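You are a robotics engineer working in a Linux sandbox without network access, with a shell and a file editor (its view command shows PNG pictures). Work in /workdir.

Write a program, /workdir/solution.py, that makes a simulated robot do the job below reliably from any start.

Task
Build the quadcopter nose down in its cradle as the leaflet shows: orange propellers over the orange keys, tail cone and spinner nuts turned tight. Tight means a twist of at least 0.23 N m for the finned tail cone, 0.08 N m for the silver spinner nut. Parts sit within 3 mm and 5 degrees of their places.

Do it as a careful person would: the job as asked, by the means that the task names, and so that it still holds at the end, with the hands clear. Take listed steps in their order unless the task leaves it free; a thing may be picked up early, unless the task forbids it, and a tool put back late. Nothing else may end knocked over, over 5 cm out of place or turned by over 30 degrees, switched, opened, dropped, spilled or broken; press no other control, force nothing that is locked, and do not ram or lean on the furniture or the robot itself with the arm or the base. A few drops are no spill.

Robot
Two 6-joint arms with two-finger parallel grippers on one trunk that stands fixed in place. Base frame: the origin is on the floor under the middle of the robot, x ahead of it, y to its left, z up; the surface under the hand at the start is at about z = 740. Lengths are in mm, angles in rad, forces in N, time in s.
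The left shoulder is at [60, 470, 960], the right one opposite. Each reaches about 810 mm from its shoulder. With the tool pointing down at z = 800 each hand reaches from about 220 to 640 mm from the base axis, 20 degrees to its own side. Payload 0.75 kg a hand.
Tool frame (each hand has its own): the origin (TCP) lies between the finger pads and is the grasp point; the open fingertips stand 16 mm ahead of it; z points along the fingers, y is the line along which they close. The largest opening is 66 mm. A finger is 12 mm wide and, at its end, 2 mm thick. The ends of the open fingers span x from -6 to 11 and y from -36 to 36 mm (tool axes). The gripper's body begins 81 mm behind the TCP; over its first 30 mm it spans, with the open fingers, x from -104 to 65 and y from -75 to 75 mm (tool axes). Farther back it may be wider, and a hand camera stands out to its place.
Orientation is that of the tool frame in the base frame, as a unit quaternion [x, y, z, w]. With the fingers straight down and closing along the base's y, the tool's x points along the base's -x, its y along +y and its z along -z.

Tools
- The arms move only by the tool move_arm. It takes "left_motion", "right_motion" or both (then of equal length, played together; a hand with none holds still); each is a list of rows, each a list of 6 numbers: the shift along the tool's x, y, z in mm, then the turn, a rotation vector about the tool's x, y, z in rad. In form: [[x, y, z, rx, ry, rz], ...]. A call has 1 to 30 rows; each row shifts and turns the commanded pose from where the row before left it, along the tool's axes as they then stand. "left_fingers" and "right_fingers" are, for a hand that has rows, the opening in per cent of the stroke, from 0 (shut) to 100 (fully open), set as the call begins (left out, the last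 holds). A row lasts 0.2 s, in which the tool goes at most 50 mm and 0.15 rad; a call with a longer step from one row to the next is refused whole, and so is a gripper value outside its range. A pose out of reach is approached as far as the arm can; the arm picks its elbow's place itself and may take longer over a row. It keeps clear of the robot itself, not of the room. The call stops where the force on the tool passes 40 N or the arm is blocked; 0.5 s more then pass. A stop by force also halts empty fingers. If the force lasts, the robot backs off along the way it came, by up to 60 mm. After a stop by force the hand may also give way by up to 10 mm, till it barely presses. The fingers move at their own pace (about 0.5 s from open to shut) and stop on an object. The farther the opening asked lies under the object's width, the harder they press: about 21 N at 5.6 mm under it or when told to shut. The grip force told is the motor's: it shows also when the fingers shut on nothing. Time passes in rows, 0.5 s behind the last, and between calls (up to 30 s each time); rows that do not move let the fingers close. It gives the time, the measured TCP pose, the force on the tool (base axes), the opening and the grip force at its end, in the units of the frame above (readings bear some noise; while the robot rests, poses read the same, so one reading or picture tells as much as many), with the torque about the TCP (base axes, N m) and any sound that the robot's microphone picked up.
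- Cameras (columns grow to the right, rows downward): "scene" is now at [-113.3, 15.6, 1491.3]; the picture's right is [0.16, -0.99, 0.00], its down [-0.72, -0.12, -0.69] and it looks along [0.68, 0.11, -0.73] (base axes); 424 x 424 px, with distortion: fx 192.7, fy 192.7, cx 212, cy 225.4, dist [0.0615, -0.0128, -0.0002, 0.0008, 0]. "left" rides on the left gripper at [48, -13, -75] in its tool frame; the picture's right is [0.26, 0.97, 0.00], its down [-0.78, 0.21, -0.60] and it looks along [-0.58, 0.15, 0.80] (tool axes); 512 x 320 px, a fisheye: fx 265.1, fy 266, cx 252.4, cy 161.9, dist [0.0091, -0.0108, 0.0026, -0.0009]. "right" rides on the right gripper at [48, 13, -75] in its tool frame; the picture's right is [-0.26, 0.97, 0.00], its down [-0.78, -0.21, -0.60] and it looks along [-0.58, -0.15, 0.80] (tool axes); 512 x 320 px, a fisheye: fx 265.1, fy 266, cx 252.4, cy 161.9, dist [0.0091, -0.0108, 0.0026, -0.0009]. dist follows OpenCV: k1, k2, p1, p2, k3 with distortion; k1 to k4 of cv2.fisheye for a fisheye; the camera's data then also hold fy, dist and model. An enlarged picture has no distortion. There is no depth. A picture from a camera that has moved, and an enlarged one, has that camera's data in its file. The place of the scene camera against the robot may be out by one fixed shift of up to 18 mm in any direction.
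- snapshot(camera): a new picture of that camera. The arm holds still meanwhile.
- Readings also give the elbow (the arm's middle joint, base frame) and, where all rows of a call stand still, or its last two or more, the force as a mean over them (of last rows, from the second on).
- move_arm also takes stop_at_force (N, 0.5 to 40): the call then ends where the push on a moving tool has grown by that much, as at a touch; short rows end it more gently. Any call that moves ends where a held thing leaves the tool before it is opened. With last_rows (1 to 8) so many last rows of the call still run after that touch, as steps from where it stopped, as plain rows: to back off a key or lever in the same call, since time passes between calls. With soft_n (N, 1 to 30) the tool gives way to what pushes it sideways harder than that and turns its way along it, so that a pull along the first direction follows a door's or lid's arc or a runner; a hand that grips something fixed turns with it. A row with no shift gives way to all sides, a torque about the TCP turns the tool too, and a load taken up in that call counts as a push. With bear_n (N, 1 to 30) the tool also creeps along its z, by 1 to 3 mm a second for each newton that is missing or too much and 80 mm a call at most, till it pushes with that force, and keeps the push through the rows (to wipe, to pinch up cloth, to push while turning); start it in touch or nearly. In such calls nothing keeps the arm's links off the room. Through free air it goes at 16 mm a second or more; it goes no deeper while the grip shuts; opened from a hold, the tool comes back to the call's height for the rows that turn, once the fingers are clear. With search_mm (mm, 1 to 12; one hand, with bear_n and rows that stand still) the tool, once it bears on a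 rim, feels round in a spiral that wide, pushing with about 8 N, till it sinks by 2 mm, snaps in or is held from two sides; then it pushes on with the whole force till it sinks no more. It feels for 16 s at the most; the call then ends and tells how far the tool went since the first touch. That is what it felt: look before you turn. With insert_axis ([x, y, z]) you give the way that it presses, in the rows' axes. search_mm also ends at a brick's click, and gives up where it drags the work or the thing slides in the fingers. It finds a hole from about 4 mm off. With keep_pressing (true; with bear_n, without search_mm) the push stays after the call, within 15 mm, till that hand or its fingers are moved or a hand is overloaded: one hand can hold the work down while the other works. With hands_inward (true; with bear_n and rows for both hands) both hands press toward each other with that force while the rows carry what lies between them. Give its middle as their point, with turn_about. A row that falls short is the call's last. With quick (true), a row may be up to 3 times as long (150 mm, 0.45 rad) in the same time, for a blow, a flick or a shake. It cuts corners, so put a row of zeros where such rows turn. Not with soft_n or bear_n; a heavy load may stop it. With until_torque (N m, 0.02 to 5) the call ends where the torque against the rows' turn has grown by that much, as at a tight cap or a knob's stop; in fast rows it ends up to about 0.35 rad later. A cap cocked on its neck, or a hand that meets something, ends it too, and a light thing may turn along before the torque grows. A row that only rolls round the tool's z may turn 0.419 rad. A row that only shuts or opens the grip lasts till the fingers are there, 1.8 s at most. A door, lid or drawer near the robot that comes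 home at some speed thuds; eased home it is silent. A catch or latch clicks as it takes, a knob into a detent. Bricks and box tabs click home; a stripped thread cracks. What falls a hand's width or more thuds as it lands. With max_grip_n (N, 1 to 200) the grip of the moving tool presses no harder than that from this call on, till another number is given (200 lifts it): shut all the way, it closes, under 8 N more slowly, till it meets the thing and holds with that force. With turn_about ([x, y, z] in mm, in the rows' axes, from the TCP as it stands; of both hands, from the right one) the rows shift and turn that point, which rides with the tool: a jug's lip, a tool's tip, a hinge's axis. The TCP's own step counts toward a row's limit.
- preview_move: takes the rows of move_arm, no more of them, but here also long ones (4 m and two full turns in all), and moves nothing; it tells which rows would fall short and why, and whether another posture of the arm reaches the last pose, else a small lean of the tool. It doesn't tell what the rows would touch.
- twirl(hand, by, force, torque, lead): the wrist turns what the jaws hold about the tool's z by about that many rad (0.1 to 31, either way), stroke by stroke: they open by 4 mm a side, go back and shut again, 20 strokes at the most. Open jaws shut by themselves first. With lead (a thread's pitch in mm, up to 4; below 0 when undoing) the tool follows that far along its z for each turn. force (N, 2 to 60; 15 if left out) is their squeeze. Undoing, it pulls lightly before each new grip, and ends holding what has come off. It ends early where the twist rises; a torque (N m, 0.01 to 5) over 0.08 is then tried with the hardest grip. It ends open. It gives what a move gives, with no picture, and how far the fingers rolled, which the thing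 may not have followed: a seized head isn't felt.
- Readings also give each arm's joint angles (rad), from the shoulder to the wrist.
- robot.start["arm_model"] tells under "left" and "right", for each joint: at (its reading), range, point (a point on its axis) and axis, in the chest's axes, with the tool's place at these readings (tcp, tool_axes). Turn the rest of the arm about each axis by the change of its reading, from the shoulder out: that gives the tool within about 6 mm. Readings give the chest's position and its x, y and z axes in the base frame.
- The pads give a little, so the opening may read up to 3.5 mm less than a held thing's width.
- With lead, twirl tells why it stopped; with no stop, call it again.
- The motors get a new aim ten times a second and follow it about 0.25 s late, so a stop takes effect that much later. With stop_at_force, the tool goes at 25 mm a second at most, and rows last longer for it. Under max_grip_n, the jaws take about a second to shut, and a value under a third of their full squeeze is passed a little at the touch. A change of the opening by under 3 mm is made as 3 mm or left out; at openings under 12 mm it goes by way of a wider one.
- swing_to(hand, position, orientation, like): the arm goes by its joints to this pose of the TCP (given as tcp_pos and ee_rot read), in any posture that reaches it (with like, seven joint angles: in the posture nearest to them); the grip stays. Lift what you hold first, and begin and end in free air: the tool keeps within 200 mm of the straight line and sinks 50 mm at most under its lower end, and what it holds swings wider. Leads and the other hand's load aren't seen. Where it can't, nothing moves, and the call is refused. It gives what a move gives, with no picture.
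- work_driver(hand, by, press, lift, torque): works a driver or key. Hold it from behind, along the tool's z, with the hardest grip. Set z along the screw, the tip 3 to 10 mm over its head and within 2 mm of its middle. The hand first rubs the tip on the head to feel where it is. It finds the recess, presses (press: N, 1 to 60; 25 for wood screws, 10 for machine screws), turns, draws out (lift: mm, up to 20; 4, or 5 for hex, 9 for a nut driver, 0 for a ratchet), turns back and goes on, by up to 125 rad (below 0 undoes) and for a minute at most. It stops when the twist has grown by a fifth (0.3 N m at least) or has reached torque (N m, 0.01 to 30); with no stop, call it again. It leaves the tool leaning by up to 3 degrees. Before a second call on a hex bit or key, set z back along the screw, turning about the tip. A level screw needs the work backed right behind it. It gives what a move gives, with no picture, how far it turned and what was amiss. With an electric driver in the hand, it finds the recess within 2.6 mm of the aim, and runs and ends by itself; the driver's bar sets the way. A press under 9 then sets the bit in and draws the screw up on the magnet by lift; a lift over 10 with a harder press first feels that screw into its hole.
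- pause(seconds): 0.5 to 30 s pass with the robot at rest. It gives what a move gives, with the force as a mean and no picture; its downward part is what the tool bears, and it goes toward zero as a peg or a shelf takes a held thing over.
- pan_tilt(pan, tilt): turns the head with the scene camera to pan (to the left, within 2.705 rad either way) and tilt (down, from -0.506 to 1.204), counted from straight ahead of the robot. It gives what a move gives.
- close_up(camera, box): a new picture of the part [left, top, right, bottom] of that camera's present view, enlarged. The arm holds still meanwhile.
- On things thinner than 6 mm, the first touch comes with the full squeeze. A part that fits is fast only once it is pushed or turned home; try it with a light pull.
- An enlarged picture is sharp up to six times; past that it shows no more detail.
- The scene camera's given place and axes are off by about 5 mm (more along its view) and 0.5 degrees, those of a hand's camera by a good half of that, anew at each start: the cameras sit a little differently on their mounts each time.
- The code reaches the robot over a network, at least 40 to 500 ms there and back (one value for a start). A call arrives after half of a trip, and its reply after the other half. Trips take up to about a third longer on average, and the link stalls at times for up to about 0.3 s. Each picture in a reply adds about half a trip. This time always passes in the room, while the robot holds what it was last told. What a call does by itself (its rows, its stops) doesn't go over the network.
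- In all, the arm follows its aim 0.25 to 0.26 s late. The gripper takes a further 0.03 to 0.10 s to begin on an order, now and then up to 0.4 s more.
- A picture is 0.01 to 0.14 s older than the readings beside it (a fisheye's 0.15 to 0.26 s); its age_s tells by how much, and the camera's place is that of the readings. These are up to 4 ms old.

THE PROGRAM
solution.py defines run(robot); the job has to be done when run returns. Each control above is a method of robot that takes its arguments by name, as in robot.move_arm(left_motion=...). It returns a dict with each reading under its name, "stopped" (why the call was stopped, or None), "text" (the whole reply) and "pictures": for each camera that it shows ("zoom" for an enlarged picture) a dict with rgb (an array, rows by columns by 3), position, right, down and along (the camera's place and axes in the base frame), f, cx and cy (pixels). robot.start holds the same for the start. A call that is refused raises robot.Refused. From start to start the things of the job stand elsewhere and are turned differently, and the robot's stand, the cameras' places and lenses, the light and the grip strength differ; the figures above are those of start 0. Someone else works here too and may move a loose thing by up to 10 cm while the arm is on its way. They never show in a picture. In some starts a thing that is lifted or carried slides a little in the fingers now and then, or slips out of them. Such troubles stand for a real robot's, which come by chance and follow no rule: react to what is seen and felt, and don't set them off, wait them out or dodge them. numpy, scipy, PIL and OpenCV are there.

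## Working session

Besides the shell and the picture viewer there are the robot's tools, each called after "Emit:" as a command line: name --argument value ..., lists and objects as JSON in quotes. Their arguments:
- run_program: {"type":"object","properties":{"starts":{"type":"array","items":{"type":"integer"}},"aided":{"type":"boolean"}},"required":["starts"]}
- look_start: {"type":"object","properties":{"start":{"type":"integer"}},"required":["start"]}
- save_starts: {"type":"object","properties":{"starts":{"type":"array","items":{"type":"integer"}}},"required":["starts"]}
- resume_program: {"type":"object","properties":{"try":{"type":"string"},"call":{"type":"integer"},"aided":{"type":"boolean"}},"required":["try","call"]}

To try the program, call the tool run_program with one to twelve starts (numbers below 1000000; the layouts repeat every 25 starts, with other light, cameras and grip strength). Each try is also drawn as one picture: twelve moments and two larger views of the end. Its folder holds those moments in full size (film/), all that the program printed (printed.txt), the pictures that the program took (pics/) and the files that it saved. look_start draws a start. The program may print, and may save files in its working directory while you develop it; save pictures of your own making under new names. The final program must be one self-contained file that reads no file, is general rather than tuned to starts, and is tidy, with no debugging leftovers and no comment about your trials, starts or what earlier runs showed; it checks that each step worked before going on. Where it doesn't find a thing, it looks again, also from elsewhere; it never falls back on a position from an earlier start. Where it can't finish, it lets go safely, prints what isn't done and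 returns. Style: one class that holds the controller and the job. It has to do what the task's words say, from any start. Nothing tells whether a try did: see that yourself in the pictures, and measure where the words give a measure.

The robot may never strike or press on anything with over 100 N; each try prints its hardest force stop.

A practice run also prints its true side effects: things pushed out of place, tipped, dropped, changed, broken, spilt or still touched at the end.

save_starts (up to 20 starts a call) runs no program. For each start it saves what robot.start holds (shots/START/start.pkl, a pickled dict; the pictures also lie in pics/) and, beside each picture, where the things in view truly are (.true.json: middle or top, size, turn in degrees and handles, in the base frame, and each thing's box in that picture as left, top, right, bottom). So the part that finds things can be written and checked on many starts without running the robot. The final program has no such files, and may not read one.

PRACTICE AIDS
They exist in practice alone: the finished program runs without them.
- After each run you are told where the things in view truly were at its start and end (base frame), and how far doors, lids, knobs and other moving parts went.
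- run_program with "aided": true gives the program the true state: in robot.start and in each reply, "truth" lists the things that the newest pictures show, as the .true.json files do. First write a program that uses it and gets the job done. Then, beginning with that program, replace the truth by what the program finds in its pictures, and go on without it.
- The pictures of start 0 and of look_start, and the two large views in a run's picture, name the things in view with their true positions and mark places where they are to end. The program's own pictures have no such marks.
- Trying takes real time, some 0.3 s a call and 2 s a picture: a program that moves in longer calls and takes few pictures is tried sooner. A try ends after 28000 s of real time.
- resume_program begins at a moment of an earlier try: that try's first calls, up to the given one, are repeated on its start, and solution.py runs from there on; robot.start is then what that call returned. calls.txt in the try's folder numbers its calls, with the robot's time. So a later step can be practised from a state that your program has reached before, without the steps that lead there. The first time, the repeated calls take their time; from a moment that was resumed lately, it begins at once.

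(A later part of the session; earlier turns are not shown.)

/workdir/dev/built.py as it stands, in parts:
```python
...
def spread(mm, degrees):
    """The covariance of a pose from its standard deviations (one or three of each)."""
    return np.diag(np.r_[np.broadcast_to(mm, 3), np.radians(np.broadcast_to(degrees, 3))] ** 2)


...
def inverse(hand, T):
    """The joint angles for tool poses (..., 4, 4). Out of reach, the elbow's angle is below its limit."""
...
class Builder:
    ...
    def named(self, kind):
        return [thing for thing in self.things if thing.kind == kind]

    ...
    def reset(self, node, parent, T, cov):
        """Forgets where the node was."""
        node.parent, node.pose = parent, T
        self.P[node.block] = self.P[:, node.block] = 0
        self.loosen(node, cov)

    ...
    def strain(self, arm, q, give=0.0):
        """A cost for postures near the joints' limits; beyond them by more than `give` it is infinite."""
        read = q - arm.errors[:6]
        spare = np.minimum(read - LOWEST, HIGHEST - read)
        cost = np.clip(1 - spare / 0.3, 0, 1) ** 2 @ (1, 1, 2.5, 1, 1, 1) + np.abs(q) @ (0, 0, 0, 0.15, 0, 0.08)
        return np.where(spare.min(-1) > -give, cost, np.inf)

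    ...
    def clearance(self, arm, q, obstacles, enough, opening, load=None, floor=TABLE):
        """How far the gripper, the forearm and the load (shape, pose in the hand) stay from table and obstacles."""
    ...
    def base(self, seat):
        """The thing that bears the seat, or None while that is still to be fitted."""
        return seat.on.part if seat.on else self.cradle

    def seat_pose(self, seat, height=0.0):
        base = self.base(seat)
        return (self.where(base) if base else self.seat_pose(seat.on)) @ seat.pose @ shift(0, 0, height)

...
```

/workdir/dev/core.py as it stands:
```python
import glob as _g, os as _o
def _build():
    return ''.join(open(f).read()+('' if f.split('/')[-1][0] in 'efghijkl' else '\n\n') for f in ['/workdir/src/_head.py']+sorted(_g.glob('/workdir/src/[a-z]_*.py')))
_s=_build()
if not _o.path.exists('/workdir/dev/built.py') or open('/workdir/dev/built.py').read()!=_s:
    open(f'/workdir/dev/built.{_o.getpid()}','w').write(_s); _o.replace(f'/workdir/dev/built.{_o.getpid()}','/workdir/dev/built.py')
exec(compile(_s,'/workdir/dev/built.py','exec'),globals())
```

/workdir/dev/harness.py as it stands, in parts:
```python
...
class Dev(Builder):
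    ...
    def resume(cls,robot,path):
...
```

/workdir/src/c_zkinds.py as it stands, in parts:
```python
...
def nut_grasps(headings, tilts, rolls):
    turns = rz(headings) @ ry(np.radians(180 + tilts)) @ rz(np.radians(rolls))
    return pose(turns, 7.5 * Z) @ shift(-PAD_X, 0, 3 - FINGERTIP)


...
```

```bash
cd /workdir; cat src/k_screw.py; cat dev/t37.py; cat dev/ed.py
```

```text
    # ---- turning

    def swing(self, arm, T, track, start, end, wait=0, drift=0 * Z, **options):
        """Swings the tool round the axis of T from one heading of a track to another, after `wait` rows for the fingers."""
        shares = np.r_[np.zeros(wait), eased(np.linalg.norm(gap(track(start), track(end))[3:]) / 0.12)]
        tools = pose(p=np.outer(shares, drift)) @ T @ track(start + (end - start) * shares)
        path = inverse(arm.hand, tools @ inv(arm.pose))
        if (np.isinf(self.strain(arm, path, GIVE + 0.03)).any()
                or np.abs(np.diff(path, axis=0, prepend=[self.joints(arm)])).max() > 1):
            raise Setback(f"the {arm.hand} arm does not reach")
        return self.follow(arm, path, **options)

    @staticmethod
    def thread_left(seat):
        """By how much the part has yet to be turned till it is home."""
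        return 2 * np.pi * KINDS[seat.kind].drop / KINDS[seat.kind].pitch - seat.turned

    def first_turn(self, arm, seat):
        """Starts the held part on its thread."""
        self.park(self.other(arm))
        T, headings = self.seat_pose(seat), np.arange(0, -0.75, -0.1)
        grasp = inv(T) @ self.where(arm)
        costs = self.hold_costs(arm, T @ pose(rz(headings)) @ grasp, round(arm.grip_width), 0, self.obstacles(but=[arm.held]))
        end = headings[np.isfinite(np.maximum.accumulate(costs[1:])).sum()]
        self.swing(arm, T @ shift(0, 0, end * KINDS[seat.kind].pitch / (2 * np.pi) - 0.7), about_z(grasp), 0, end, free=False)

    def twist_cone(self, seat):
        """Grips the cone between its fins and turns it on. Tells whether it stayed behind the hand, as a tight one does."""
        thing, grasps, lead = seat.part, grasps_of("cone"), KINDS["cone"].pitch / (2 * np.pi)
        left = max(self.thread_left(seat), 0)
        angles = np.arange(0, left + 0.45, 0.13)[:16]
        costs = np.maximum.accumulate(self.options(thing, self.where(thing) @ pose(rz(-angles)), self.obstacles(but=[thing]), 0, 15),
                                      axis=1) + np.where(grasps.costs < LOOSE, grasps.costs, np.inf)
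        worth = (5 * angles - 20 * (angles < 0.2))[:, None, None] - costs - self.rng.uniform(0, 0.3 * self.setbacks, costs.shape)
        if np.isinf(worth.max()):
            raise Setback("no hand can turn the cone")
        side, last, turn, number = np.unravel_index(worth.argmax(), worth.shape)
        arm, angle, behind = self.arms[side], 0, 0
        self.park(self.other(arm))
        self.grip(arm, thing, turn, number)
        self.shaken(thing)
        self.look(arm.camera, thing, self.base(seat))
        T, before = self.seat_pose(seat), self.where(thing)
        grasp = inv(T) @ self.where(arm)
        while angle < angles[last] and behind < 0.06:
            by = min(max(left - 0.17 - angle, 0.05), angles[last] - angle + 0.01)
            self.swing(arm, T @ shift(0, 0, -lead * min(angle + by, left)), about_z(grasp), -angle, -angle - by, free=False)
            angle += by
            thing.pose = thing.pose @ pose(rz(-by), (0, 0, -lead * by))
            self.loosen(thing, spread(0.3, (0.3, 0.3, 2 + 10 * by)))
            self.shaken(self.base(seat))
            if not self.look(arm.camera, thing, slack=spread(1, (1, 1, 10))):
                break
            behind = wrap(angle + gap(before, self.where(thing))[5])
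            self.say(f'   twist {57.3 * angle:.1f} behind {57.3 * behind:.1f}', self.last[arm.hand + '_wrist_torque'], arm.opening)  # DEV
        self.set_fingers(arm, STROKE)
        self.back_off(arm)
        return behind >= 0.06

    def screw_cone(self, seat):
        """Turns the cone till it stops, and sees that it is down and has come to the end of its thread."""
        stopped = False
        for tried in range(10):
            height = self.gauge(seat, 0.3).height
            seat.turned = -gap(self.seat_pose(seat), self.where(seat.part))[5]
            if stopped and height < 2 and self.thread_left(seat) < 0.1 * tried:
                return
            if height > KINDS["cone"].drop + 2:
                self.press(seat)
            else:
                stopped = self.twist_cone(seat)
        raise Setback("the cone does not get tight")

    def best_arc(self, seat):
        """The hand, the track and the range of headings that turn a nut best in one stroke, and a heading in that range
        at which the hand can come and go."""
        T, best, pace = self.seat_pose(seat, 1), SimpleNamespace(worth=0), np.radians(2.5)
        obstacles = self.obstacles(but=[each.part for each in self.seats if each.on is seat.on])
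        lengths = np.arange(64)
        runs = (np.arange(144)[:, None] + lengths) % 144

        @functools.cache
        def ease(side, tilt, roll):
            arm = self.arms[side]
            q = inverse(arm.hand, T @ nut_grasps(pace * np.arange(144), tilt, roll))
            eases = (np.isfinite(self.strain(arm, q)) * (np.abs(q - np.roll(q, 1, 0)).max(1) < 0.2)
                     * np.interp(q[:, 2] - arm.errors[2] - STRETCHED, (0, 0.01, 0.12, 0.3), (0, 0.15, 0.6, 1)))
            eases[eases > 0] *= np.interp(self.clearance(arm, q[eases > 0], obstacles, 8, NUT_OPENING), (1, 3, 8), (0, 0.15, 1))
            return eases

        for (tilt, rock, roll), (side, arm) in itertools.product(NUT_HOLDS, enumerate(self.arms)):
            if (rock or roll) and best.worth > 0.4:
                break
            last, middle, first = eases = [ease(side, tilt + k * rock, -k * roll) for k in (-1, 0, 1)]
            worth = np.min([np.minimum.accumulate(np.max(eases, 0)[runs], 1), last[runs[:, 0 * lengths]],
                            middle[runs[:, lengths // 2]], first[runs]], axis=0) * (lengths > 1)
            worth *= ((pace * lengths + np.radians(2 * roll) * np.cos(np.radians(tilt))) * (1 - abs(tilt) / 190)
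                      * (1 - abs(rock) / 70 - roll / 30) * self.rng.uniform(0.9 ** self.setbacks, 1))
            if worth.max() > best.worth:
                end, length = pace * np.array(np.unravel_index(worth.argmax(), worth.shape))
                track, gates = nut_track(end, length, tilt, rock, roll), end + length * np.linspace(0, 1, 13)
                backed = inverse(arm.hand, T @ track(gates) @ shift(0, 0, -28))
                spare, strain = self.clearance(arm, backed, obstacles, 14, NUT_OPENING), self.strain(arm, backed)
                if np.isfinite((merits := np.where(spare > 1, spare - 3 * strain, -np.inf)).max()):
                    best = SimpleNamespace(worth=worth.max(), arm=arm, track=track, end=end, start=end + length,
                                           gate=gates[merits.argmax()])
                    best.hold = tilt, rock, roll  # DEV
        if not best.worth:
            raise Setback("no hand can turn the nut")
        return best

    def nut_axis(self, seat):
        """Where the nut should stand by the count of its turns."""
        return self.seat_pose(seat, KINDS["nut"].pitch / (2 * np.pi) * max(self.thread_left(seat), 0))

    def stroke(self, seat, arc, start, end, look):
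        """Takes the open fingers back to `start`, and turns the nut from there; it also draws the craft to the middle
        of its play. Gives by how much the hand turned, how wide the nut is between the fingers, and the wrist's torque."""
        arm, nut, wing = arc.arm, seat.part, self.base(seat)
        self.swing(arm, self.nut_axis(seat), arc.track, arc.heading, start, 2, opening=NUT_OPENING)
        if look:
            self.reset(nut, wing, inv(self.where(wing)) @ self.nut_axis(seat), spread((0.2, 0.2, 0.7), (1, 1, 0.1)))
            self.shaken(wing)
            if [self.look(arm.camera, each) for each in (wing, nut)] == [False, False]:
                raise Setback("the nut is not seen on its motor")
        self.settle(arm, self.nut_axis(seat) @ arc.track(start), (PAD_X, 0, 13), 1.6)
        arc.heading, before, astray = end, self.where(arm), (self.seat_pose(seat) - self.ideal_pose(seat))[:3, 3]
        reply = self.swing(arm, shift(0, 0, -0.7) @ self.nut_axis(seat), arc.track, start, end, 3,
                           np.clip(-astray / 2, -1.5, 1.5) - 0.5 * Z, opening=0, free=False)
        self.say(f'   stroke {57.3 * self.thread_left(seat):.0f}', (self.where(arm) - self.nut_axis(seat) @ arc.track(end))[:3, 3], arm.opening, self.last[arm.hand + '_wrist_torque'], self.spied('nut', self.middle(nut)), 'astray', astray)  # DEV
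        if not 11.5 < arm.opening < 18:
            raise Setback("the fingers missed the nut")
        turn = np.angle(complex(*before[:2, 1]) / complex(*self.where(arm)[:2, 1]))
        return max(turn - 0.01, 0.03), arm.opening, reply[arm.hand + "_wrist_torque"][2]

    def twist_nut(self, seat):
        """Runs the nut down its thread, and goes on in short strokes till it stands still while the fingers slide round it.

        The nut has eight flats, so its width between the fingers changes from stroke to stroke while it turns. A width
        that stays means a tight nut if the wrist feels a load or the fingers end off the flats; else the strokes
        may be too short to get past the flats."""
        arc, strokes, running, recent, early = self.best_arc(seat), [], [], [], False
        arm, arc.heading = arc.arm, arc.gate
        self.say('arc', arm.hand, arc.hold, np.degrees([arc.start, arc.end, arc.gate]), np.degrees(seat.turned))  # DEV
        self.park(self.other(arm))
        self.reach(arm, self.nut_axis(seat) @ arc.track(arc.gate) @ shift(0, 0, -28), NUT_OPENING)
        self.look(arm.camera, self.base(seat), seat.part)
        self.slide(arm, self.nut_axis(seat) @ arc.track(arc.gate))
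        stalls = 0
        while (left := self.thread_left(seat)) > -3 * np.pi:
            headings = np.linspace(arc.end, arc.start, 30)
            elbows = inverse(arm.hand, self.nut_axis(seat) @ arc.track(headings))[:, 2] - arm.errors[2]
            headings = headings[elbows > STRETCHED - 0.03]
            if len(headings) < 10 or stalls > 6:
                raise Setback(f"the {arm.hand} hand does not turn the nut")
            length = min(max(left - 1.5, 0.6), np.ptp(headings))
            start, end = headings[0] + length * np.array([0.7 if left < 0 and len(strokes) % 3 == 0 else 1, 0.35 * early])
            turn, width, twist = stroke = self.stroke(seat, arc, start, end, len(strokes) % 3 == 0)
            strokes.append(stroke)
            running += [twist] * (left > 2.5)
            recent = recent[-6:] + [stroke] if turn < 0.7 else []
            seat.turned += turn
            self.setbacks *= len(strokes) != 20
            turns, widths, twists = np.reshape(recent, (-1, 3)).T
            if len(recent) == 7 and np.ptp(widths) < 0.5:
                felt = len(running) > 3 and np.median(twists) > np.median(running[-12:]) + 0.055
                self.say('   still', felt, widths, twists, min(each[1] for each in strokes))  # DEV
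                if not felt and widths.min() < min(each[1] for each in strokes) + 0.25:
                    seat.turned -= turns.sum()
                    recent, early, stalls = [], left < 0 and not early, stalls + 1
                elif left < 0:
                    break
        self.swing(arm, self.nut_axis(seat), arc.track, arc.heading, arc.gate, 2, opening=NUT_OPENING)
        self.back_off(arm, 28)

    def screw_nut(self, seat):
        """Turns the nut tight; while it is seen to stand above its seat, the count of its turns is put back."""
        part = KINDS["nut"]
        self.gauge(seat, 0.3)
        for _ in range(4):
            self.twist_nut(seat)
            if any((height := self.gauge(seat, 0.25).height) < 1.3 for _ in range(2)):
                return
            seat.turned = 2 * np.pi * max(part.drop - height, 0) / part.pitch
        raise Setback("the nut does not get tight")

    def spied(self, *details):   # DEV
        pass   # DEV
from harness import *
for path in sys.argv[1:]:
  b=Dev.resume(None,path); b.setbacks=0
  for a in b.arms: a.held=None
  far=max([s for s in b.seats if s.kind=='nut'],key=lambda s:b.seat_pose(s)[0,3])
  for seat in b.seats:
    if seat.part is None and (seat.kind!='nut' or seat is far):
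        th=[t for t in b.named(seat.kind) if not t.fitted][0]
        b.reset(th,b.base(seat),seat.pose,spread(.1,.1)); seat.part=th; th.fitted=True; seat.turned=0
  seat=far; t0=time.time()
  arc=b.best_arc(seat); h=np.linspace(arc.end,arc.start,7); arm=arc.arm
  P=b.seat_pose(seat,1)@arc.track(h); q=inverse(arm.hand,P)
  print(b.seat_pose(seat)[:3,3],arm.hand,arc.hold,f'arc {np.degrees(arc.start-arc.end):.0f} turn {np.degrees(np.angle(complex(*P[-1,:2,1])/complex(*P[0,:2,1]))):.0f} worth {arc.worth:.2f} {time.time()-t0:.1f}s')
  print((q-arm.errors[:6]).T[[1,2,4]])
  for t in b.things:
    if t.fitted and t is not seat.part:
        c=b.clearance(arm,q,gather([(t.shape,b.where(t))]),15,NUT_OPENING)
        if c.min()<15: print(t.kind,b.middle(t),c.round(0))
def sub(f,a,b,n=1):
    f=f if '/' in f or f.endswith('.py') else [g for g in __import__('glob').glob('/workdir/src/*.py') if g.split('/')[-1].startswith(f)][0]
    s=open(f).read(); assert s.count(a)>=1,(f,a); assert n==0 or s.count(a)==1,('many',f,a); open(f,'w').write(s.replace(a,b))
```

```bash
cd /workdir; cat src/c_zkinds.py | sed -n 1,141p; ls runs/04[56]_*/ck_s1[0-2].pkl; sed -n 1,146p src/e_estimate.py | head -60
```

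```text
# ---------------------------------------------------------------- how the parts are held and where they go

PAD_X, FINGERTIP = 3.1, 16.0      # the middle of the fingertips in the tool's axes
SPARE = 12.0      # by how much the fingers open wider than the part
LOOSE = 1.5      # the cost of a grasp that will do to carry a part, but not to fit it


def pinches(point, headings, width, depth, cost=0.0, tilts=48, frame=np.eye(3)):
    """Grasps that close level, along each heading, on a point `depth` behind the fingertips, from all round."""
    turns = frame @ rz(np.asarray(headings, float) - np.pi / 2)[:, None] @ ry(np.arange(tilts) * 2 * np.pi / tilts)
    return [(T, width, cost, depth) for T in (pose(turns, point) @ shift(-PAD_X, 0, depth - FINGERTIP)).reshape(-1, 4, 4)]


def pokes(point):
    """Poses in which the lowest edge of the shut fingertips touches the point from above."""
    tilts = np.radians([-60, -45, -30, -15, 15, 30, 45, 60])
    edges = pose(p=np.outer(4.9 * np.sign(tilts), X) + (PAD_X, 0, FINGERTIP))
    return (pose(rz(EVERY_WAY)[:, None] @ ry(np.pi - tilts), point) @ inv(edges)).reshape(-1, 4, 4)


def nut_grasps(headings, tilts, rolls):
    turns = rz(headings) @ ry(np.radians(180 + tilts)) @ rz(np.radians(rolls))
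    return pose(turns, 7.5 * Z) @ shift(-PAD_X, 0, 3 - FINGERTIP)


def nut_track(end, length, tilt, rock, roll):
    """The grasps, by heading, of a stroke in which the tool rocks and rolls."""
    def track(headings):
        share = 2 * (headings - end) / length - 1
        return nut_grasps(headings, tilt + rock * share, -roll * share)

    return track


def about_z(grasp):
    """The track of a grasp that goes round the z axis: its poses by heading."""
    return lambda headings: pose(rz(headings)) @ grasp


def kind(model, turns=1, grasps=(), **more):
    """`turns` is the part's symmetry; the grasps are those of one sector."""
    return SimpleNamespace(**{"model": model, "turns": pose(rz(np.arange(turns) * 2 * np.pi / turns)), "grasps": grasps,
                              "swivel": np.pi, "pitch": 0, "play": 0, "flip": None, **more})


def play(point, mm, degrees):
    """The covariance of a pose that is loose about a point."""
    A = adjoint(pose(p=point))
    return A @ spread(mm, degrees) @ A.T


ACROSS = (np.pi / 2, -np.pi / 2)

# weight: its centre; rests: which of its directions may point down on the table, and stable: how many of these do
# for putting it down; lead: the point that enters first; stroke: how far above its seat that is; drop: how far above
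# it the part may be let go; hover: the height above the mouth from which it comes; spins: how many ways round it fits;
# top: where to push it home; pitch: of its thread; flip: a turn that only its colours betray; keys: its orange points
KINDS = {
    "cradle": kind((cradle_model,), 2, rests=[-Z], flip=pose(rz(np.pi / 2)), keys=mirrored(circle(2.5, 7.6, 12) + 46.5 * X, 0)),
    "fuselage": kind((fuselage_model,), 2,
                     [g for z in (-16, -32, -70, -108) for g in pinches((0, 0, z), EVERY_WAY[:12], 56, 12, tilts=24)],
                     weight=(0, 0, -80), rests=[Z, Y, (0.7, 0.7, 0), (-0.7, 0.7, 0)], stable=1, lead=(0, 0, -101), stroke=28,
                     drop=2, hover=85, spins=2, top=(15, 15, 0), play=play((0, 0, -85), (0.2, 0.2, 0.4), 0.7), flip=pose(rz(np.pi / 2)),
                     keys=mirrored([(x, y, z) for x, y in ((31, 3), (33, 1)) for z in range(-95, -60, 6)], 0, 1)),
    "wing": kind((wing_model,), 1,
                 [g for x in (-66, -58, -48, -38, -28) for g in pinches((x, 0, -18), ACROSS, 9, 3)]
                 + pinches((0, 0, 7), EVERY_WAY, 28.8, 6, 1.4, 24) + pinches((0, 0, -8), EVERY_WAY, 27.6, 6, LOOSE, 24)
                 + [g for x, z, width in ((-34, -17.3, 32), (-55, -21, 39.5))
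                    for g in pinches((x, 0, z), ACROSS, width, 3, LOOSE, frame=ry(-0.167) @ rx(np.pi / 2))],
                 weight=(-20, 0, -5), rests=[(-0.092, 0.996, 0), (-0.092, -0.996, 0), (0.15, 0, -0.989)], stable=2,
                 lead=(-84.5, 0, -50.2), stroke=50.2, drop=32, hover=15, spins=1, top=(-81, 0, 0),
                 play=play((-84, 0, -25), 0.4, (0.6, 0.6, 2))),
    "pack": kind((pack_model,), 4,
                 [g for z in (12, 31, 49, 56) for g in pinches((0, 0, z), [0], 30.4, 5) + pinches((0, 0, z), [np.pi / 4], 39.7, 4, LOOSE)],
                 weight=(0, 0, 30), rests=[-Z, X, Z], stable=3, lead=(0, 0, 0), stroke=70, drop=35, hover=20, spins=4, top=(0, 0, 61.3),
                 flip=pose(rx(np.pi), 61.3 * Z)),
    "controller": kind((controller_model,), 4,
                       pinches((0, 0, 20), [0], 27.6, 4) + pinches((0, 0, 9.5), EVERY_WAY[:6], 46, 3, LOOSE),
                       weight=(0, 0, 10), rests=[-Z, Z], stable=1, lead=(0, 0, 0), stroke=8.3, drop=0, hover=20, spins=4, top=(0, 0, 25.6)),
    "cone": kind((cone_model,), 4,
                 pinches((0, 0, 14), EVERY_WAY[:6], 55.5, 7) + pinches((0, 0, 22), EVERY_WAY[:6], 53, 6, 0.8)
                 + pinches((35, 0, 59), ACROSS, 3, 3, LOOSE),
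                 weight=(0, 0, 25), rests=[-Z, (1, 1, -0.12)], stable=1, lead=(0, 0, 0), stroke=17.5, drop=3, hover=20, spins=24,
                 top=(0, 0, 55), pitch=12),
    **{colour + " propeller": kind((propeller_model, colour, hand), 2,
                                   pinches((0, 0, 3.4), [np.pi / 2], 13.7, 3) + pinches((0, 0, 6), [np.pi / 2], 13.7, 3, 1.2, 96),
                                   weight=(0, 0, 3), rests=[-Z, Z], stable=1, lead=(0, 0, 0), stroke=14.3, drop=5, hover=20,
                                   spins=24, top=(0, 0, 6))
       for colour, hand in (("orange", 1), ("white", -1))},
    "nut": kind((nut_model,), 24, pinches((0, 0, 6), [0], 16, 3) + pinches((0, 0, 8), [0], 16, 3, 0.5),
                weight=(0, 0, 7), rests=[-Z, X], stable=1, lead=(0, 0, 0), stroke=7.1, drop=4.8, hover=20, spins=24, top=(0, 0, 5),
                pitch=0.8),
    "tray": kind((tray_model,), 2, rests=[-Z]),
    "rack": kind((rack_model,), rests=[-Z]),
    "leaflet": kind((leaflet_model,), rests=[-Z], swivel=0.4),
    "bin": kind((bin_model,), rests=[-Z], swivel=0.4),
    "spool": kind((spool_model,), 24, rests=[-Z]),
    "post": kind((post_model,))}

# Ways to hold a nut for turning, in degrees: the tool's tilt and, where the room is scant, by how much it rocks and rolls
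# either way in the course of a stroke.
NUT_HOLDS = [(tilt, rock, roll) for rock, roll in itertools.product((0, 3, -3, 6, -6, 9, -9), (0, 4))
             for tilt in (0, 10, 20, 30, 36, *range(42, 73, 3)) if tilt > 40 or rock == roll == 0 for tilt in {tilt, -tilt}]
NUT_OPENING = 24.0

# What there is to find, in the order of the search: how many, and which tint they have over what share of them.
STOCK = {"leaflet": (1, "pale", 0.5), "cradle": (1, "grey", 0.3), "rack": (1, "grey", 0.7), "tray": (1, "grey", 0.6),
         "bin": (1, "blue", 0.5), "spool": (1, "dark", 0.4),
         "fuselage": (1, "dark", 0.6), "pack": (1, "green", 0.15), "controller": (1, "blue", 0.4), "cone": (1, "dark", 0.7),
         "wing": (4, "dark", 0.45), "orange propeller": (2, "orange", 0.45), "white propeller": (2, "white", 0.35),
         "nut": (4, "shiny", 0.08)}
PARTS = [name for name in STOCK if KINDS[name].grasps]
STEPS = {"fuselage": 2, "wing": 3, "pack": 4, "controller": 5, "cone": 6, "orange propeller": 7, "white propeller": 7,
         "nut": 8}      # as on the leaflet


def table_spots(pitch, reach):
    """A grid of the places (x, y) that lie within that reach of a shoulder."""
    spots = np.mgrid[205:60 + reach:pitch, 20 - reach:reach - 20:pitch].reshape(2, -1).T
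    return spots[cdist(spots, [shoulder(hand)[:2] for hand in HANDS]).min(1) < reach]


def resting(name, down):
    """The pose of a part that rests on z = 0 with that direction down, and its middle over the origin."""
    shape, R = shape_of(*KINDS[name].model), aim(0, -np.asarray(down), (1, 0.001, 0.001))[:3, :3].T
    return pose(R, np.r_[-R[:2] @ shape.middle, -(shape.corners @ R[2]).min()])


@functools.cache
def grasps_of(name):
    """All grasps of a part that leave it room between the fingers, as arrays (turns, grasps of a sector)."""
    part = KINDS[name]
    poses, widths, costs, depths = map(np.array, zip(*part.grasps))
    body, fits = gather([(shape_of(*part.model), np.eye(4))]), np.ones(len(poses), bool)
    for width in np.unique(widths):
        i = widths == width
        fits[i] = ((room(fingers_shape(round(width + 3)), poses[i], body, 1) > 0.4)
                   & (np.minimum(*(room(shape_of(palm_model, side), poses[i], body, 5) for side in (1, -1))) > 4))
        for back in (0, 12, 24, 40):
            fits[i] &= room(fingers_shape(round(min(width + SPARE, STROKE))), poses[i] @ shift(0, 0, -back), body, 3) > 2
    return SimpleNamespace(poses=part.turns[:, None] @ poses[fits], widths=widths[fits], costs=costs[fits], depths=depths[fits])
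runs/045_start11/ck_s10.pkl
runs/045_start11/ck_s11.pkl
runs/045_start11/ck_s12.pkl
runs/045_start14/ck_s10.pkl
runs/045_start14/ck_s11.pkl
runs/045_start14/ck_s12.pkl
runs/045_start2/ck_s10.pkl
runs/045_start2/ck_s11.pkl
runs/045_start2/ck_s12.pkl
runs/045_start3/ck_s10.pkl
runs/045_start3/ck_s11.pkl
runs/045_start3/ck_s12.pkl
runs/045_start4/ck_s10.pkl
runs/045_start4/ck_s11.pkl
runs/045_start4/ck_s12.pkl
runs/045_start9/ck_s10.pkl
runs/045_start9/ck_s11.pkl
runs/045_start9/ck_s12.pkl
runs/046_start13/ck_s10.pkl
runs/046_start13/ck_s11.pkl
runs/046_start13/ck_s12.pkl
# ---------------------------------------------------------------- the controller and the job

SAG = np.array([0, 2.6, 3.6, 9.0, 9.0, 9.0]) * 1e-3         # how far a joint stays off its aim, per N m of weight
FRICTION = np.array([4.8, 10.5, 7.5, 3.6, 2.6, 5.0]) * 1e-3     # and by its friction
PLAY = spread(0.25, 0.05)
LIFT = 50.0
CARES = (1, 1, 0.6, 0.3)      # the shares of the usual clearance with which a way is sought
STRETCHED = 0.39      # the elbow's angle below which the arm follows its aim badly
GIVE = 0.08      # by how much a joint may pass the limits that plans keep to
Setback = RuntimeError      # raised where a step did not work out


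class Builder:
    """Builds the quadcopter.

    One Kalman filter holds the errors of the joints' readings and of the cameras' mounts, and the poses of all things.
    Each of these is a node with a pose in its parent's axes, and each picture ties two nodes together."""

    def __init__(self, robot):
        self.robot, self.rng = robot, np.random.default_rng(0)
        self.P, self.nodes, self.things, self.arms = np.zeros((0, 0)), [], [], []
        self.seats, self.duds, self.hint, self.setbacks, self.patience = [], [], None, 0, 60
        self.table = self.add_node(np.eye(4), spread(0, 0))
        pictures = robot.start["pictures"]
        self.scene = self.add_node(told_pose(pictures["scene"]), spread(11, 0.5), name="scene", lens=pictures["scene"])
        for hand in HANDS:
            arm = self.add_node(np.eye(4), PLAY, hand=hand, held=None, way=[], command=None, read=None, errors=np.zeros(10),
                                leads=np.array([-FRICTION, FRICTION]),
                                error_block=self.add_block(np.diag(np.radians([1.2, 0.7, 0.7, 3.5, 3.5, 3.5,
                                                                               0.03, 0.05, 0.15, 0.15]) ** 2)))
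            self.arms.append(arm)
        self.take_readings(robot.start)
        for arm in self.arms:
            arm.mount = inv(arm.read) @ told_pose(pictures[arm.hand])
            arm.camera = self.add_node(arm.mount, spread(2.5, 0.25), arm, name=arm.hand, lens=pictures[arm.hand])

    # ---- the estimate

    def add_block(self, cov):
        block = slice(len(self.P), len(self.P) + len(cov))
        self.P = np.pad(self.P, (0, len(cov)))
        self.P[block, block] = cov
        return block

    def add_node(self, T, cov, parent=None, **more):
        self.nodes.append(SimpleNamespace(number=len(self.nodes), pose=T, parent=parent, block=self.add_block(cov), **more))
        return self.nodes[-1]

    def add_thing(self, kind, T, cov):
        self.things.append(self.add_node(T, cov, kind=kind, shape=shape_of(*KINDS[kind].model), fitted=False,
                                         sure=False, doubts=0, oriented=KINDS[kind].flip is None, moves=0))
        return self.things[-1]

    def say(self, *words):   # DEV
        pass   # DEV

    def named(self, kind):
        return [thing for thing in self.things if thing.kind == kind]

    def other(self, arm):
```

```bash
cd /workdir; cat src/g_move.py
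```

```text
    # ---- moving

    def call(self, name, **arguments):
        reply = getattr(self.robot, name)(**arguments)
        self.take_readings(reply)
        return reply

    def anchor(self, arm, lost=False):
        """Makes the commanded pose a known one, where the arm stands."""
        q = inverse(arm.hand, arm.read)
        q = q - SAG * weight_torques(arm.hand, q)
        T = forward(arm.hand, q)
        try:
            self.call("swing_to", hand=arm.hand, position=T[:3, 3].tolist(),
                      orientation=Rotation.from_matrix(T[:3, :3]).as_quat().tolist(), like=np.insert(q, 2, 0).tolist())
        except self.robot.Refused:
            T = T if lost else arm.command
        arm.command = T

    def send(self, arm, aims, opening=None, **options):
        """Takes the commanded pose through these poses, one to a row."""
        rows = []
        for T in aims:
            for left in range(int(stride(gap(arm.command, T)) / 46) + 1, 0, -1):
                rows.append(gap(arm.command, T) / left)
                arm.command = arm.command @ step(rows[-1])
        if opening is not None:
            options[arm.hand + "_fingers"] = float(np.clip(100 * opening / STROKE, 0, 100))
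        for first in range(0, len(rows), 30):
            motion = {arm.hand + "_motion": np.round(rows[first:first + 30], 9).tolist()}
            reply = self.call("move_arm", **motion, **options)
            if reply["stopped"]:
                self.anchor(arm, lost=True)
                raise Setback(f"the {arm.hand} arm was stopped: {reply['stopped']}")
        return reply

    def follow(self, arm, path, opening=None, free=True, **options):
        """Moves through true joint angles, one to a row, and aims beyond them by the joints' sag and friction.

        In free air it learns how far each joint's aim has to lead, either way, from the miss that shows at the tool."""
        path = np.array(path)
        ways = np.clip(np.diff(path, axis=0, prepend=[self.joints(arm)]) / 0.0006, -1, 1)
        shares = np.stack([1 - ways, 1 + ways], 1) / 2
        read = path - self.error_slopes(arm, path) @ arm.errors
        aims = read - SAG * weight_torques(arm.hand, read) + (shares * arm.leads).sum(1)
        reply = self.send(arm, forward(arm.hand, aims), opening, **options)
        J = jacobian(arm.hand, path[-1], self.where(arm)[:3, 3]) * np.repeat((1, 200), 3)[:, None]
        miss = np.linalg.solve(J.T @ J + 40 ** 2 * np.eye(6), J.T @ J @ (path[-1] - self.joints(arm)))
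        if free and np.abs(miss).max() > 0.02:
            self.anchor(arm)
            arm.leads -= arm.leads.mean(0) / 2
        elif free and aims[-1, 2] > STRETCHED:
            arm.leads += miss * (0.1 + 0.25 * shares[-1] * np.abs(ways[-1]))
            half = np.clip((arm.leads[1] - arm.leads[0]) / 2, 0.5 * FRICTION, 1.6 * FRICTION)
            arm.leads = np.clip(0.97 * arm.leads.mean(0), -0.012, 0.012) + [-half, half]
        return reply

    def nudge(self, arm, by, rows=2):
        """Shifts the aim by a vector of the base frame; rows that do not turn keep the tool best on its line."""
        self.send(arm, [pose(p=by * k / rows) @ arm.command for k in range(1, rows + 1)])

    def set_fingers(self, arm, opening, **options):
        return self.call("move_arm", **{arm.hand + "_motion": [[0] * 6],
                                        arm.hand + "_fingers": float(np.clip(100 * opening / STROKE, 0, 100))}, **options)

    def strain(self, arm, q, give=0.0):
        """A cost for postures near the joints' limits; beyond them by more than `give` it is infinite."""
        read = q - arm.errors[:6]
        spare = np.minimum(read - LOWEST, HIGHEST - read)
        cost = np.clip(1 - spare / 0.3, 0, 1) ** 2 @ (1, 1, 2.5, 1, 1, 1) + np.abs(q) @ (0, 0, 0, 0.15, 0, 0.08)
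        return np.where(spare.min(-1) > -give, cost, np.inf)

    def obstacles(self, arm=None, but=(), ghosts=()):
        """The skins of the things, but for some, and of the ghosts; for an arm also the other arm's and its way's, and not its load's."""
        bodies = [(thing.shape, self.where(thing)) for thing in self.things if thing not in [*but, arm and arm.held]]
        bodies += self.bodies(self.other(arm)) + self.other(arm).way if arm else []
        return gather([*bodies, *ghosts, (shape_of(stand_model), np.eye(4))])

    def margin(self, arm):
        """The clearance for free moves, which is wider while the arm's errors are little known."""
        J = self.slopes(arm)[:3]
        return 14 + 2.5 * np.sqrt(np.linalg.eigvalsh(J @ self.P @ J.T)[-1])

    def clearance(self, arm, q, obstacles, enough, opening, load=None, floor=TABLE):
        """How far the gripper, the forearm and the load (shape, pose in the hand) stay from table and obstacles."""
        T, points, axes = chain(arm.hand, q)
        forearm = pose(np.stack([axes[:, 1], np.cross(SIDE[arm.hand] * axes[:, 3], axes[:, 1]),
                                 SIDE[arm.hand] * axes[:, 3]], 2), points[:, 2])
        bodies = [(fingers_shape(round(max(opening, 0))), T), (shape_of(palm_model, SIDE[arm.hand]), T),
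                  (shape_of(link_model, 290, 38), forearm)] + ([(load[0], T @ load[1])] if load else [])
        bracket = apply(inv(forearm) @ T, (-88, 0, -135))
        out = np.where((bracket[:, 2] < 290) & (np.hypot(bracket[:, 0], bracket[:, 1]) < 80), -1.0, enough)
        for shape, poses in bodies:
            out = np.minimum(out, (poses[:, 2, :3] @ shape.corners.T).min(1) + poses[:, 2, 3] - floor)
        for shape, poses in bodies:
            out[out > 0] = np.minimum(out[out > 0], room(shape, poses[out > 0], obstacles, enough))
        return out

    @staticmethod
    def load(arm):
        return arm.held and (arm.held.shape, arm.held.pose)

    def route(self, arm, goal, opening, care):
        """A clear path of joint angles to the goal, by a road map whose roads are checked as they are needed."""
        obstacles, margin = self.obstacles(arm), care * self.margin(arm)
        clear = functools.partial(self.clearance, arm, obstacles=obstacles, enough=margin, opening=opening,
                                  load=self.load(arm))
        ends = np.array([self.joints(arm), goal])
        end_poses, end_room = forward(arm.hand, ends), clear(ends)

        def snag(a, b):
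            q = np.linspace(a, b, 4 + int(np.abs(b - a) @ (600, 600, 450, 200, 200, 110) / 14))
            away = cdist(forward(arm.hand, q)[:, :3, 3], end_poses[:, :3, 3])
            needed = np.minimum(margin, (np.minimum(end_room, margin) - 1.5 + 0.08 * away).min(1))
            for first in (2, 0, 1, 3):
                if (lack := needed[first::4] - clear(q[first::4])).max() > 0:
                    return q[first::4][lack.argmax()]
            return None

        if np.isinf(self.strain(arm, goal, GIVE)):
            return None
        if snag(*ends) is None:
            return ends
        raised = [shift(0, 0, up) @ T @ shift(0, 0, -back) for T in end_poses
                  for up, back in itertools.product((0, 40, 90, 160, 240), (0, 50, 110))]
        raised += [shift(*aside, up) @ T for T in end_poses for up, far in ((0, 45), (10, 100), (170, 100))
                   for aside in circle(far, 0, 8)[:, :2]]
        drawn_in = [q - (outward, back, -back / 2, 0, 0, 0) for q in ends
                    for outward, back in itertools.product((0.25, 0.6), (0, 0.35, 0.7))]
        between = ends[0] + self.rng.uniform(0, 1, (90, 1)) * (ends[1] - ends[0])
        stops = np.vstack([inverse(arm.hand, np.array(raised)), drawn_in,
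                           between + self.rng.normal(size=(90, 6)) * 0.3 - (0.1, 0.3, 0.2, 0, 0, 0)])
        stops = stops[np.isfinite(self.strain(arm, stops))]
        stops = np.vstack([ends, stops[clear(stops) >= min(margin, end_room.min() + 5)]])
        scale, checked = np.array([3, 3, 2, 1, 1, 0.7]), set()
        spans = cdist(stops * scale, stops * scale) + 1e-6
        lengths = spans ** 1.1 + 0.25
        for _ in range(round(100 / care)):
            before, way = dijkstra(lengths, indices=1, return_predecessors=True)[1], [0]
            while way[-1] > 1 or len(way) == 1:
                way.append(before[way[-1]])
            if way[-1] < 0:
                return None
            for a, b in zip(way, way[1:]):
                if (a, b) not in checked and (q := snag(stops[a], stops[b])) is not None:
                    squares = np.square((stops - q) * scale).sum(1)[:, None]
                    along = (squares - squares.T + spans ** 2) / (2 * spans)
                    passing = squares - along ** 2 + (along - along.clip(0, spans)) ** 2
                    lengths += 0.5 * np.exp(-passing / 0.15) * (lengths > 0)      # roads that pass near by are suspect
                    lengths[a, b] = lengths[b, a] = 0
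                    break
                checked.add((a, b))
            else:
                return stops[way]
        return None

    def travel(self, arm, goal, opening=None, care=1.0):
        """Goes to a posture through free air, gently at the ends and corners. Tells whether there was a way."""
        corners = self.route(arm, goal, max(arm.opening, opening or 0), care)
        if corners is None:
            return False
        path = []
        for a, b in zip(corners, corners[1:]):
            poses = forward(arm.hand, np.linspace(a, b, 9))
            length = max(sum(stride(gap(A, B)) for A, B in zip(poses, poses[1:])), 230 * np.abs(b - a).max())
            path.extend(a + (b - a) * eased(length / 38)[:, None])
        self.follow(arm, path, opening)
        return True

    def slide(self, arm, T, speed=8.0, **options):
        """Takes the tool straight to a pose, by so many mm a row."""
        start = self.where(arm)
        v = gap(start, T)
        shares = np.linspace(0, 1, 2 + int(stride(v) / speed))[1:]
        path = inverse(arm.hand, np.array([start @ step(v * share) for share in shares]) @ inv(arm.pose))
        if np.linalg.norm(v[3:]) > 0.45 or np.isinf(self.strain(arm, path, GIVE + 0.03)).any():
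            raise Setback(f"the {arm.hand} arm does not reach")
        return self.follow(arm, path, **options)

    def settle(self, arm, T, point, within):
        """Corrects the tool's pose till a point that rides with it stands, seen from above, where T puts it.

        Shoulder and elbow move in jerks, so small corrections are left to the other joints."""
        for left in range(3, -1, -1):
            q, now = self.joints(arm), self.where(arm)
            miss = np.r_[apply(T, point) - apply(now, point), rlog(T[:3, :3] @ now[:3, :3].T)]
            if np.hypot(*miss[:2]) < within and abs(miss[2]) < 1.2 + within and np.linalg.norm(miss[3:]) < 0.015 + 0.007 * within:
                return True
            weights = 1 / np.array([0.1, 0.1, 0.6, 0.008, 0.008, 0.008])
            J, best = jacobian(arm.hand, q, apply(now, point)) * weights[:, None], np.inf
            for moving in ([0, 3, 4, 5], [0, 1, 3, 4, 5], [0, 2, 3, 4, 5], [0, 1, 2, 3, 4, 5]):
                turn = np.linalg.solve(J[:, moving].T @ J[:, moving] + 1e4 * np.eye(len(moving)), J[:, moving].T @ (miss * weights))
                cost = np.sum((J[:, moving] @ turn - miss * weights) ** 2) + 2.5 * len(moving)
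                if cost < best:
                    best, change = cost, np.eye(6)[:, moving] @ turn
            if left:
                self.follow(arm, [q + change])
        return False

    def park(self, arm):
        rest = inverse(arm.hand, aim((270, -430 * SIDE[arm.hand], 1120), (0.25, 0, -1), -X))
        if np.abs(self.joints(arm) - rest).max() > 0.15 and not any(self.travel(arm, rest, care=care) for care in CARES):
            raise Setback(f"the {arm.hand} arm finds no way to its rest")
```

```bash
cd /workdir/dev; export OPENBLAS_NUM_THREADS=1; cat > t39.py <<'E'
from harness import *
path=sys.argv[1]
b=Dev.resume(None,path); b.setbacks=0
for a in b.arms: a.held=None
far=max([s for s in b.seats if s.kind=='nut'],key=lambda s:b.seat_pose(s)[0,3])
for seat in b.seats:
    if seat.part is None and (seat.kind!='nut' or seat is far):
        th=[t for t in b.named(seat.kind) if not t.fitted][0]
        b.reset(th,b.base(seat),seat.pose,spread(.1,.1)); seat.part=th; th.fitted=True; seat.turned=0
seat=far; T=b.seat_pose(seat,1); pace=np.radians(1.25); N=288
obstacles=b.obstacles(but=[each.part for each in b.seats if each.on is seat.on])
print(T[:3,3])
for side,arm in enumerate(b.arms):
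  print(arm.hand,np.degrees(arm.errors[:6]))
  for roll in (0,):
    for tilt in (42,48,54,57,60,63,66,69,72,75,78,-54,-60,-66,-72,-78):
        q=inverse(arm.hand,T@nut_grasps(pace*np.arange(N),tilt,roll))
        ok=np.isfinite(b.strain(arm,q)); el=q[:,2]-arm.errors[2]
        ok&=el>STRETCHED-.05
        if ok.any():
            c=b.clearance(arm,q[ok],obstacles,12,NUT_OPENING)
            print(tilt,' '.join(f'{np.degrees(pace*i):.0f}:{e:.2f}/{x:.0f}' for i,e,x in zip(np.flatnonzero(ok),el[ok],c) if i%2==0 and x>0))
E
python3 t39.py ../runs/046_start13/ck_s12.pkl
```

```text
[648.21  42.83 949.94]
left [-1.01 -0.44  0.46  3.53 -1.64 -0.59]
48 122:0.41/6 125:0.49/6 128:0.54/5 130:0.59/5 132:0.62/4 135:0.64/4 138:0.66/4
54 112:0.38/10 115:0.50/7 118:0.59/5 120:0.65/3 122:0.70/1 150:0.88/2
57 110:0.42/10 112:0.54/9 115:0.62/7 118:0.69/4 120:0.74/2
60 107:0.42/10 110:0.55/10 112:0.64/9 115:0.71/6 118:0.77/4 120:0.82/1
63 105:0.39/10 107:0.54/10 110:0.64/9 112:0.72/8 115:0.78/6 118:0.84/3 120:0.88/1
66 105:0.50/10 107:0.62/9 110:0.71/9 112:0.78/8 115:0.84/6 118:0.89/3 120:0.94/0
69 102:0.44/10 105:0.58/10 107:0.68/9 110:0.76/9 112:0.83/9 115:0.89/6 118:0.94/3 120:0.98/0
72 102:0.52/10 105:0.64/10 107:0.73/10 110:0.81/9 112:0.87/9 115:0.93/6 118:0.98/3 120:1.02/1
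75 100:0.40/10 102:0.57/10 105:0.68/10 107:0.77/9 110:0.84/9 112:0.90/9 115:0.96/7 118:1.01/2
78 100:0.47/6 102:0.61/5 105:0.72/3 107:0.80/5 110:0.87/8 112:0.93/8 115:0.99/7 118:1.03/2
-54 295:0.40/7 298:0.51/5 300:0.58/3 302:0.64/1 310:0.76/0 318:0.82/0 320:0.83/1 322:0.83/1
-60 290:0.49/10 292:0.59/9 295:0.67/6 298:0.73/4 300:0.78/1
-66 285:0.45/10 288:0.58/9 290:0.67/9 292:0.75/8 295:0.81/4 298:0.86/0
-72 282:0.48/10 285:0.61/10 288:0.71/10 290:0.78/9 292:0.85/9 295:0.91/6 298:0.95/2
-78 280:0.44/8 282:0.59/6 285:0.70/6 288:0.78/7 290:0.86/9 292:0.92/9 295:0.97/8 298:1.02/5 300:1.06/2
right [-1.98 -0.34  0.18  4.01  1.36 -0.67]
60 
63 
66 240:0.44/0
69 240:0.55/0 242:0.47/7
72 240:0.62/0 242:0.55/7 245:0.46/10
75 240:0.67/0 242:0.61/7 245:0.54/10
78 242:0.65/4 245:0.58/5 247:0.49/5
-66 
-72 60:0.58/2 62:0.51/7 65:0.40/10
-78 60:0.69/3 62:0.63/7 65:0.56/8 68:0.46/7
```

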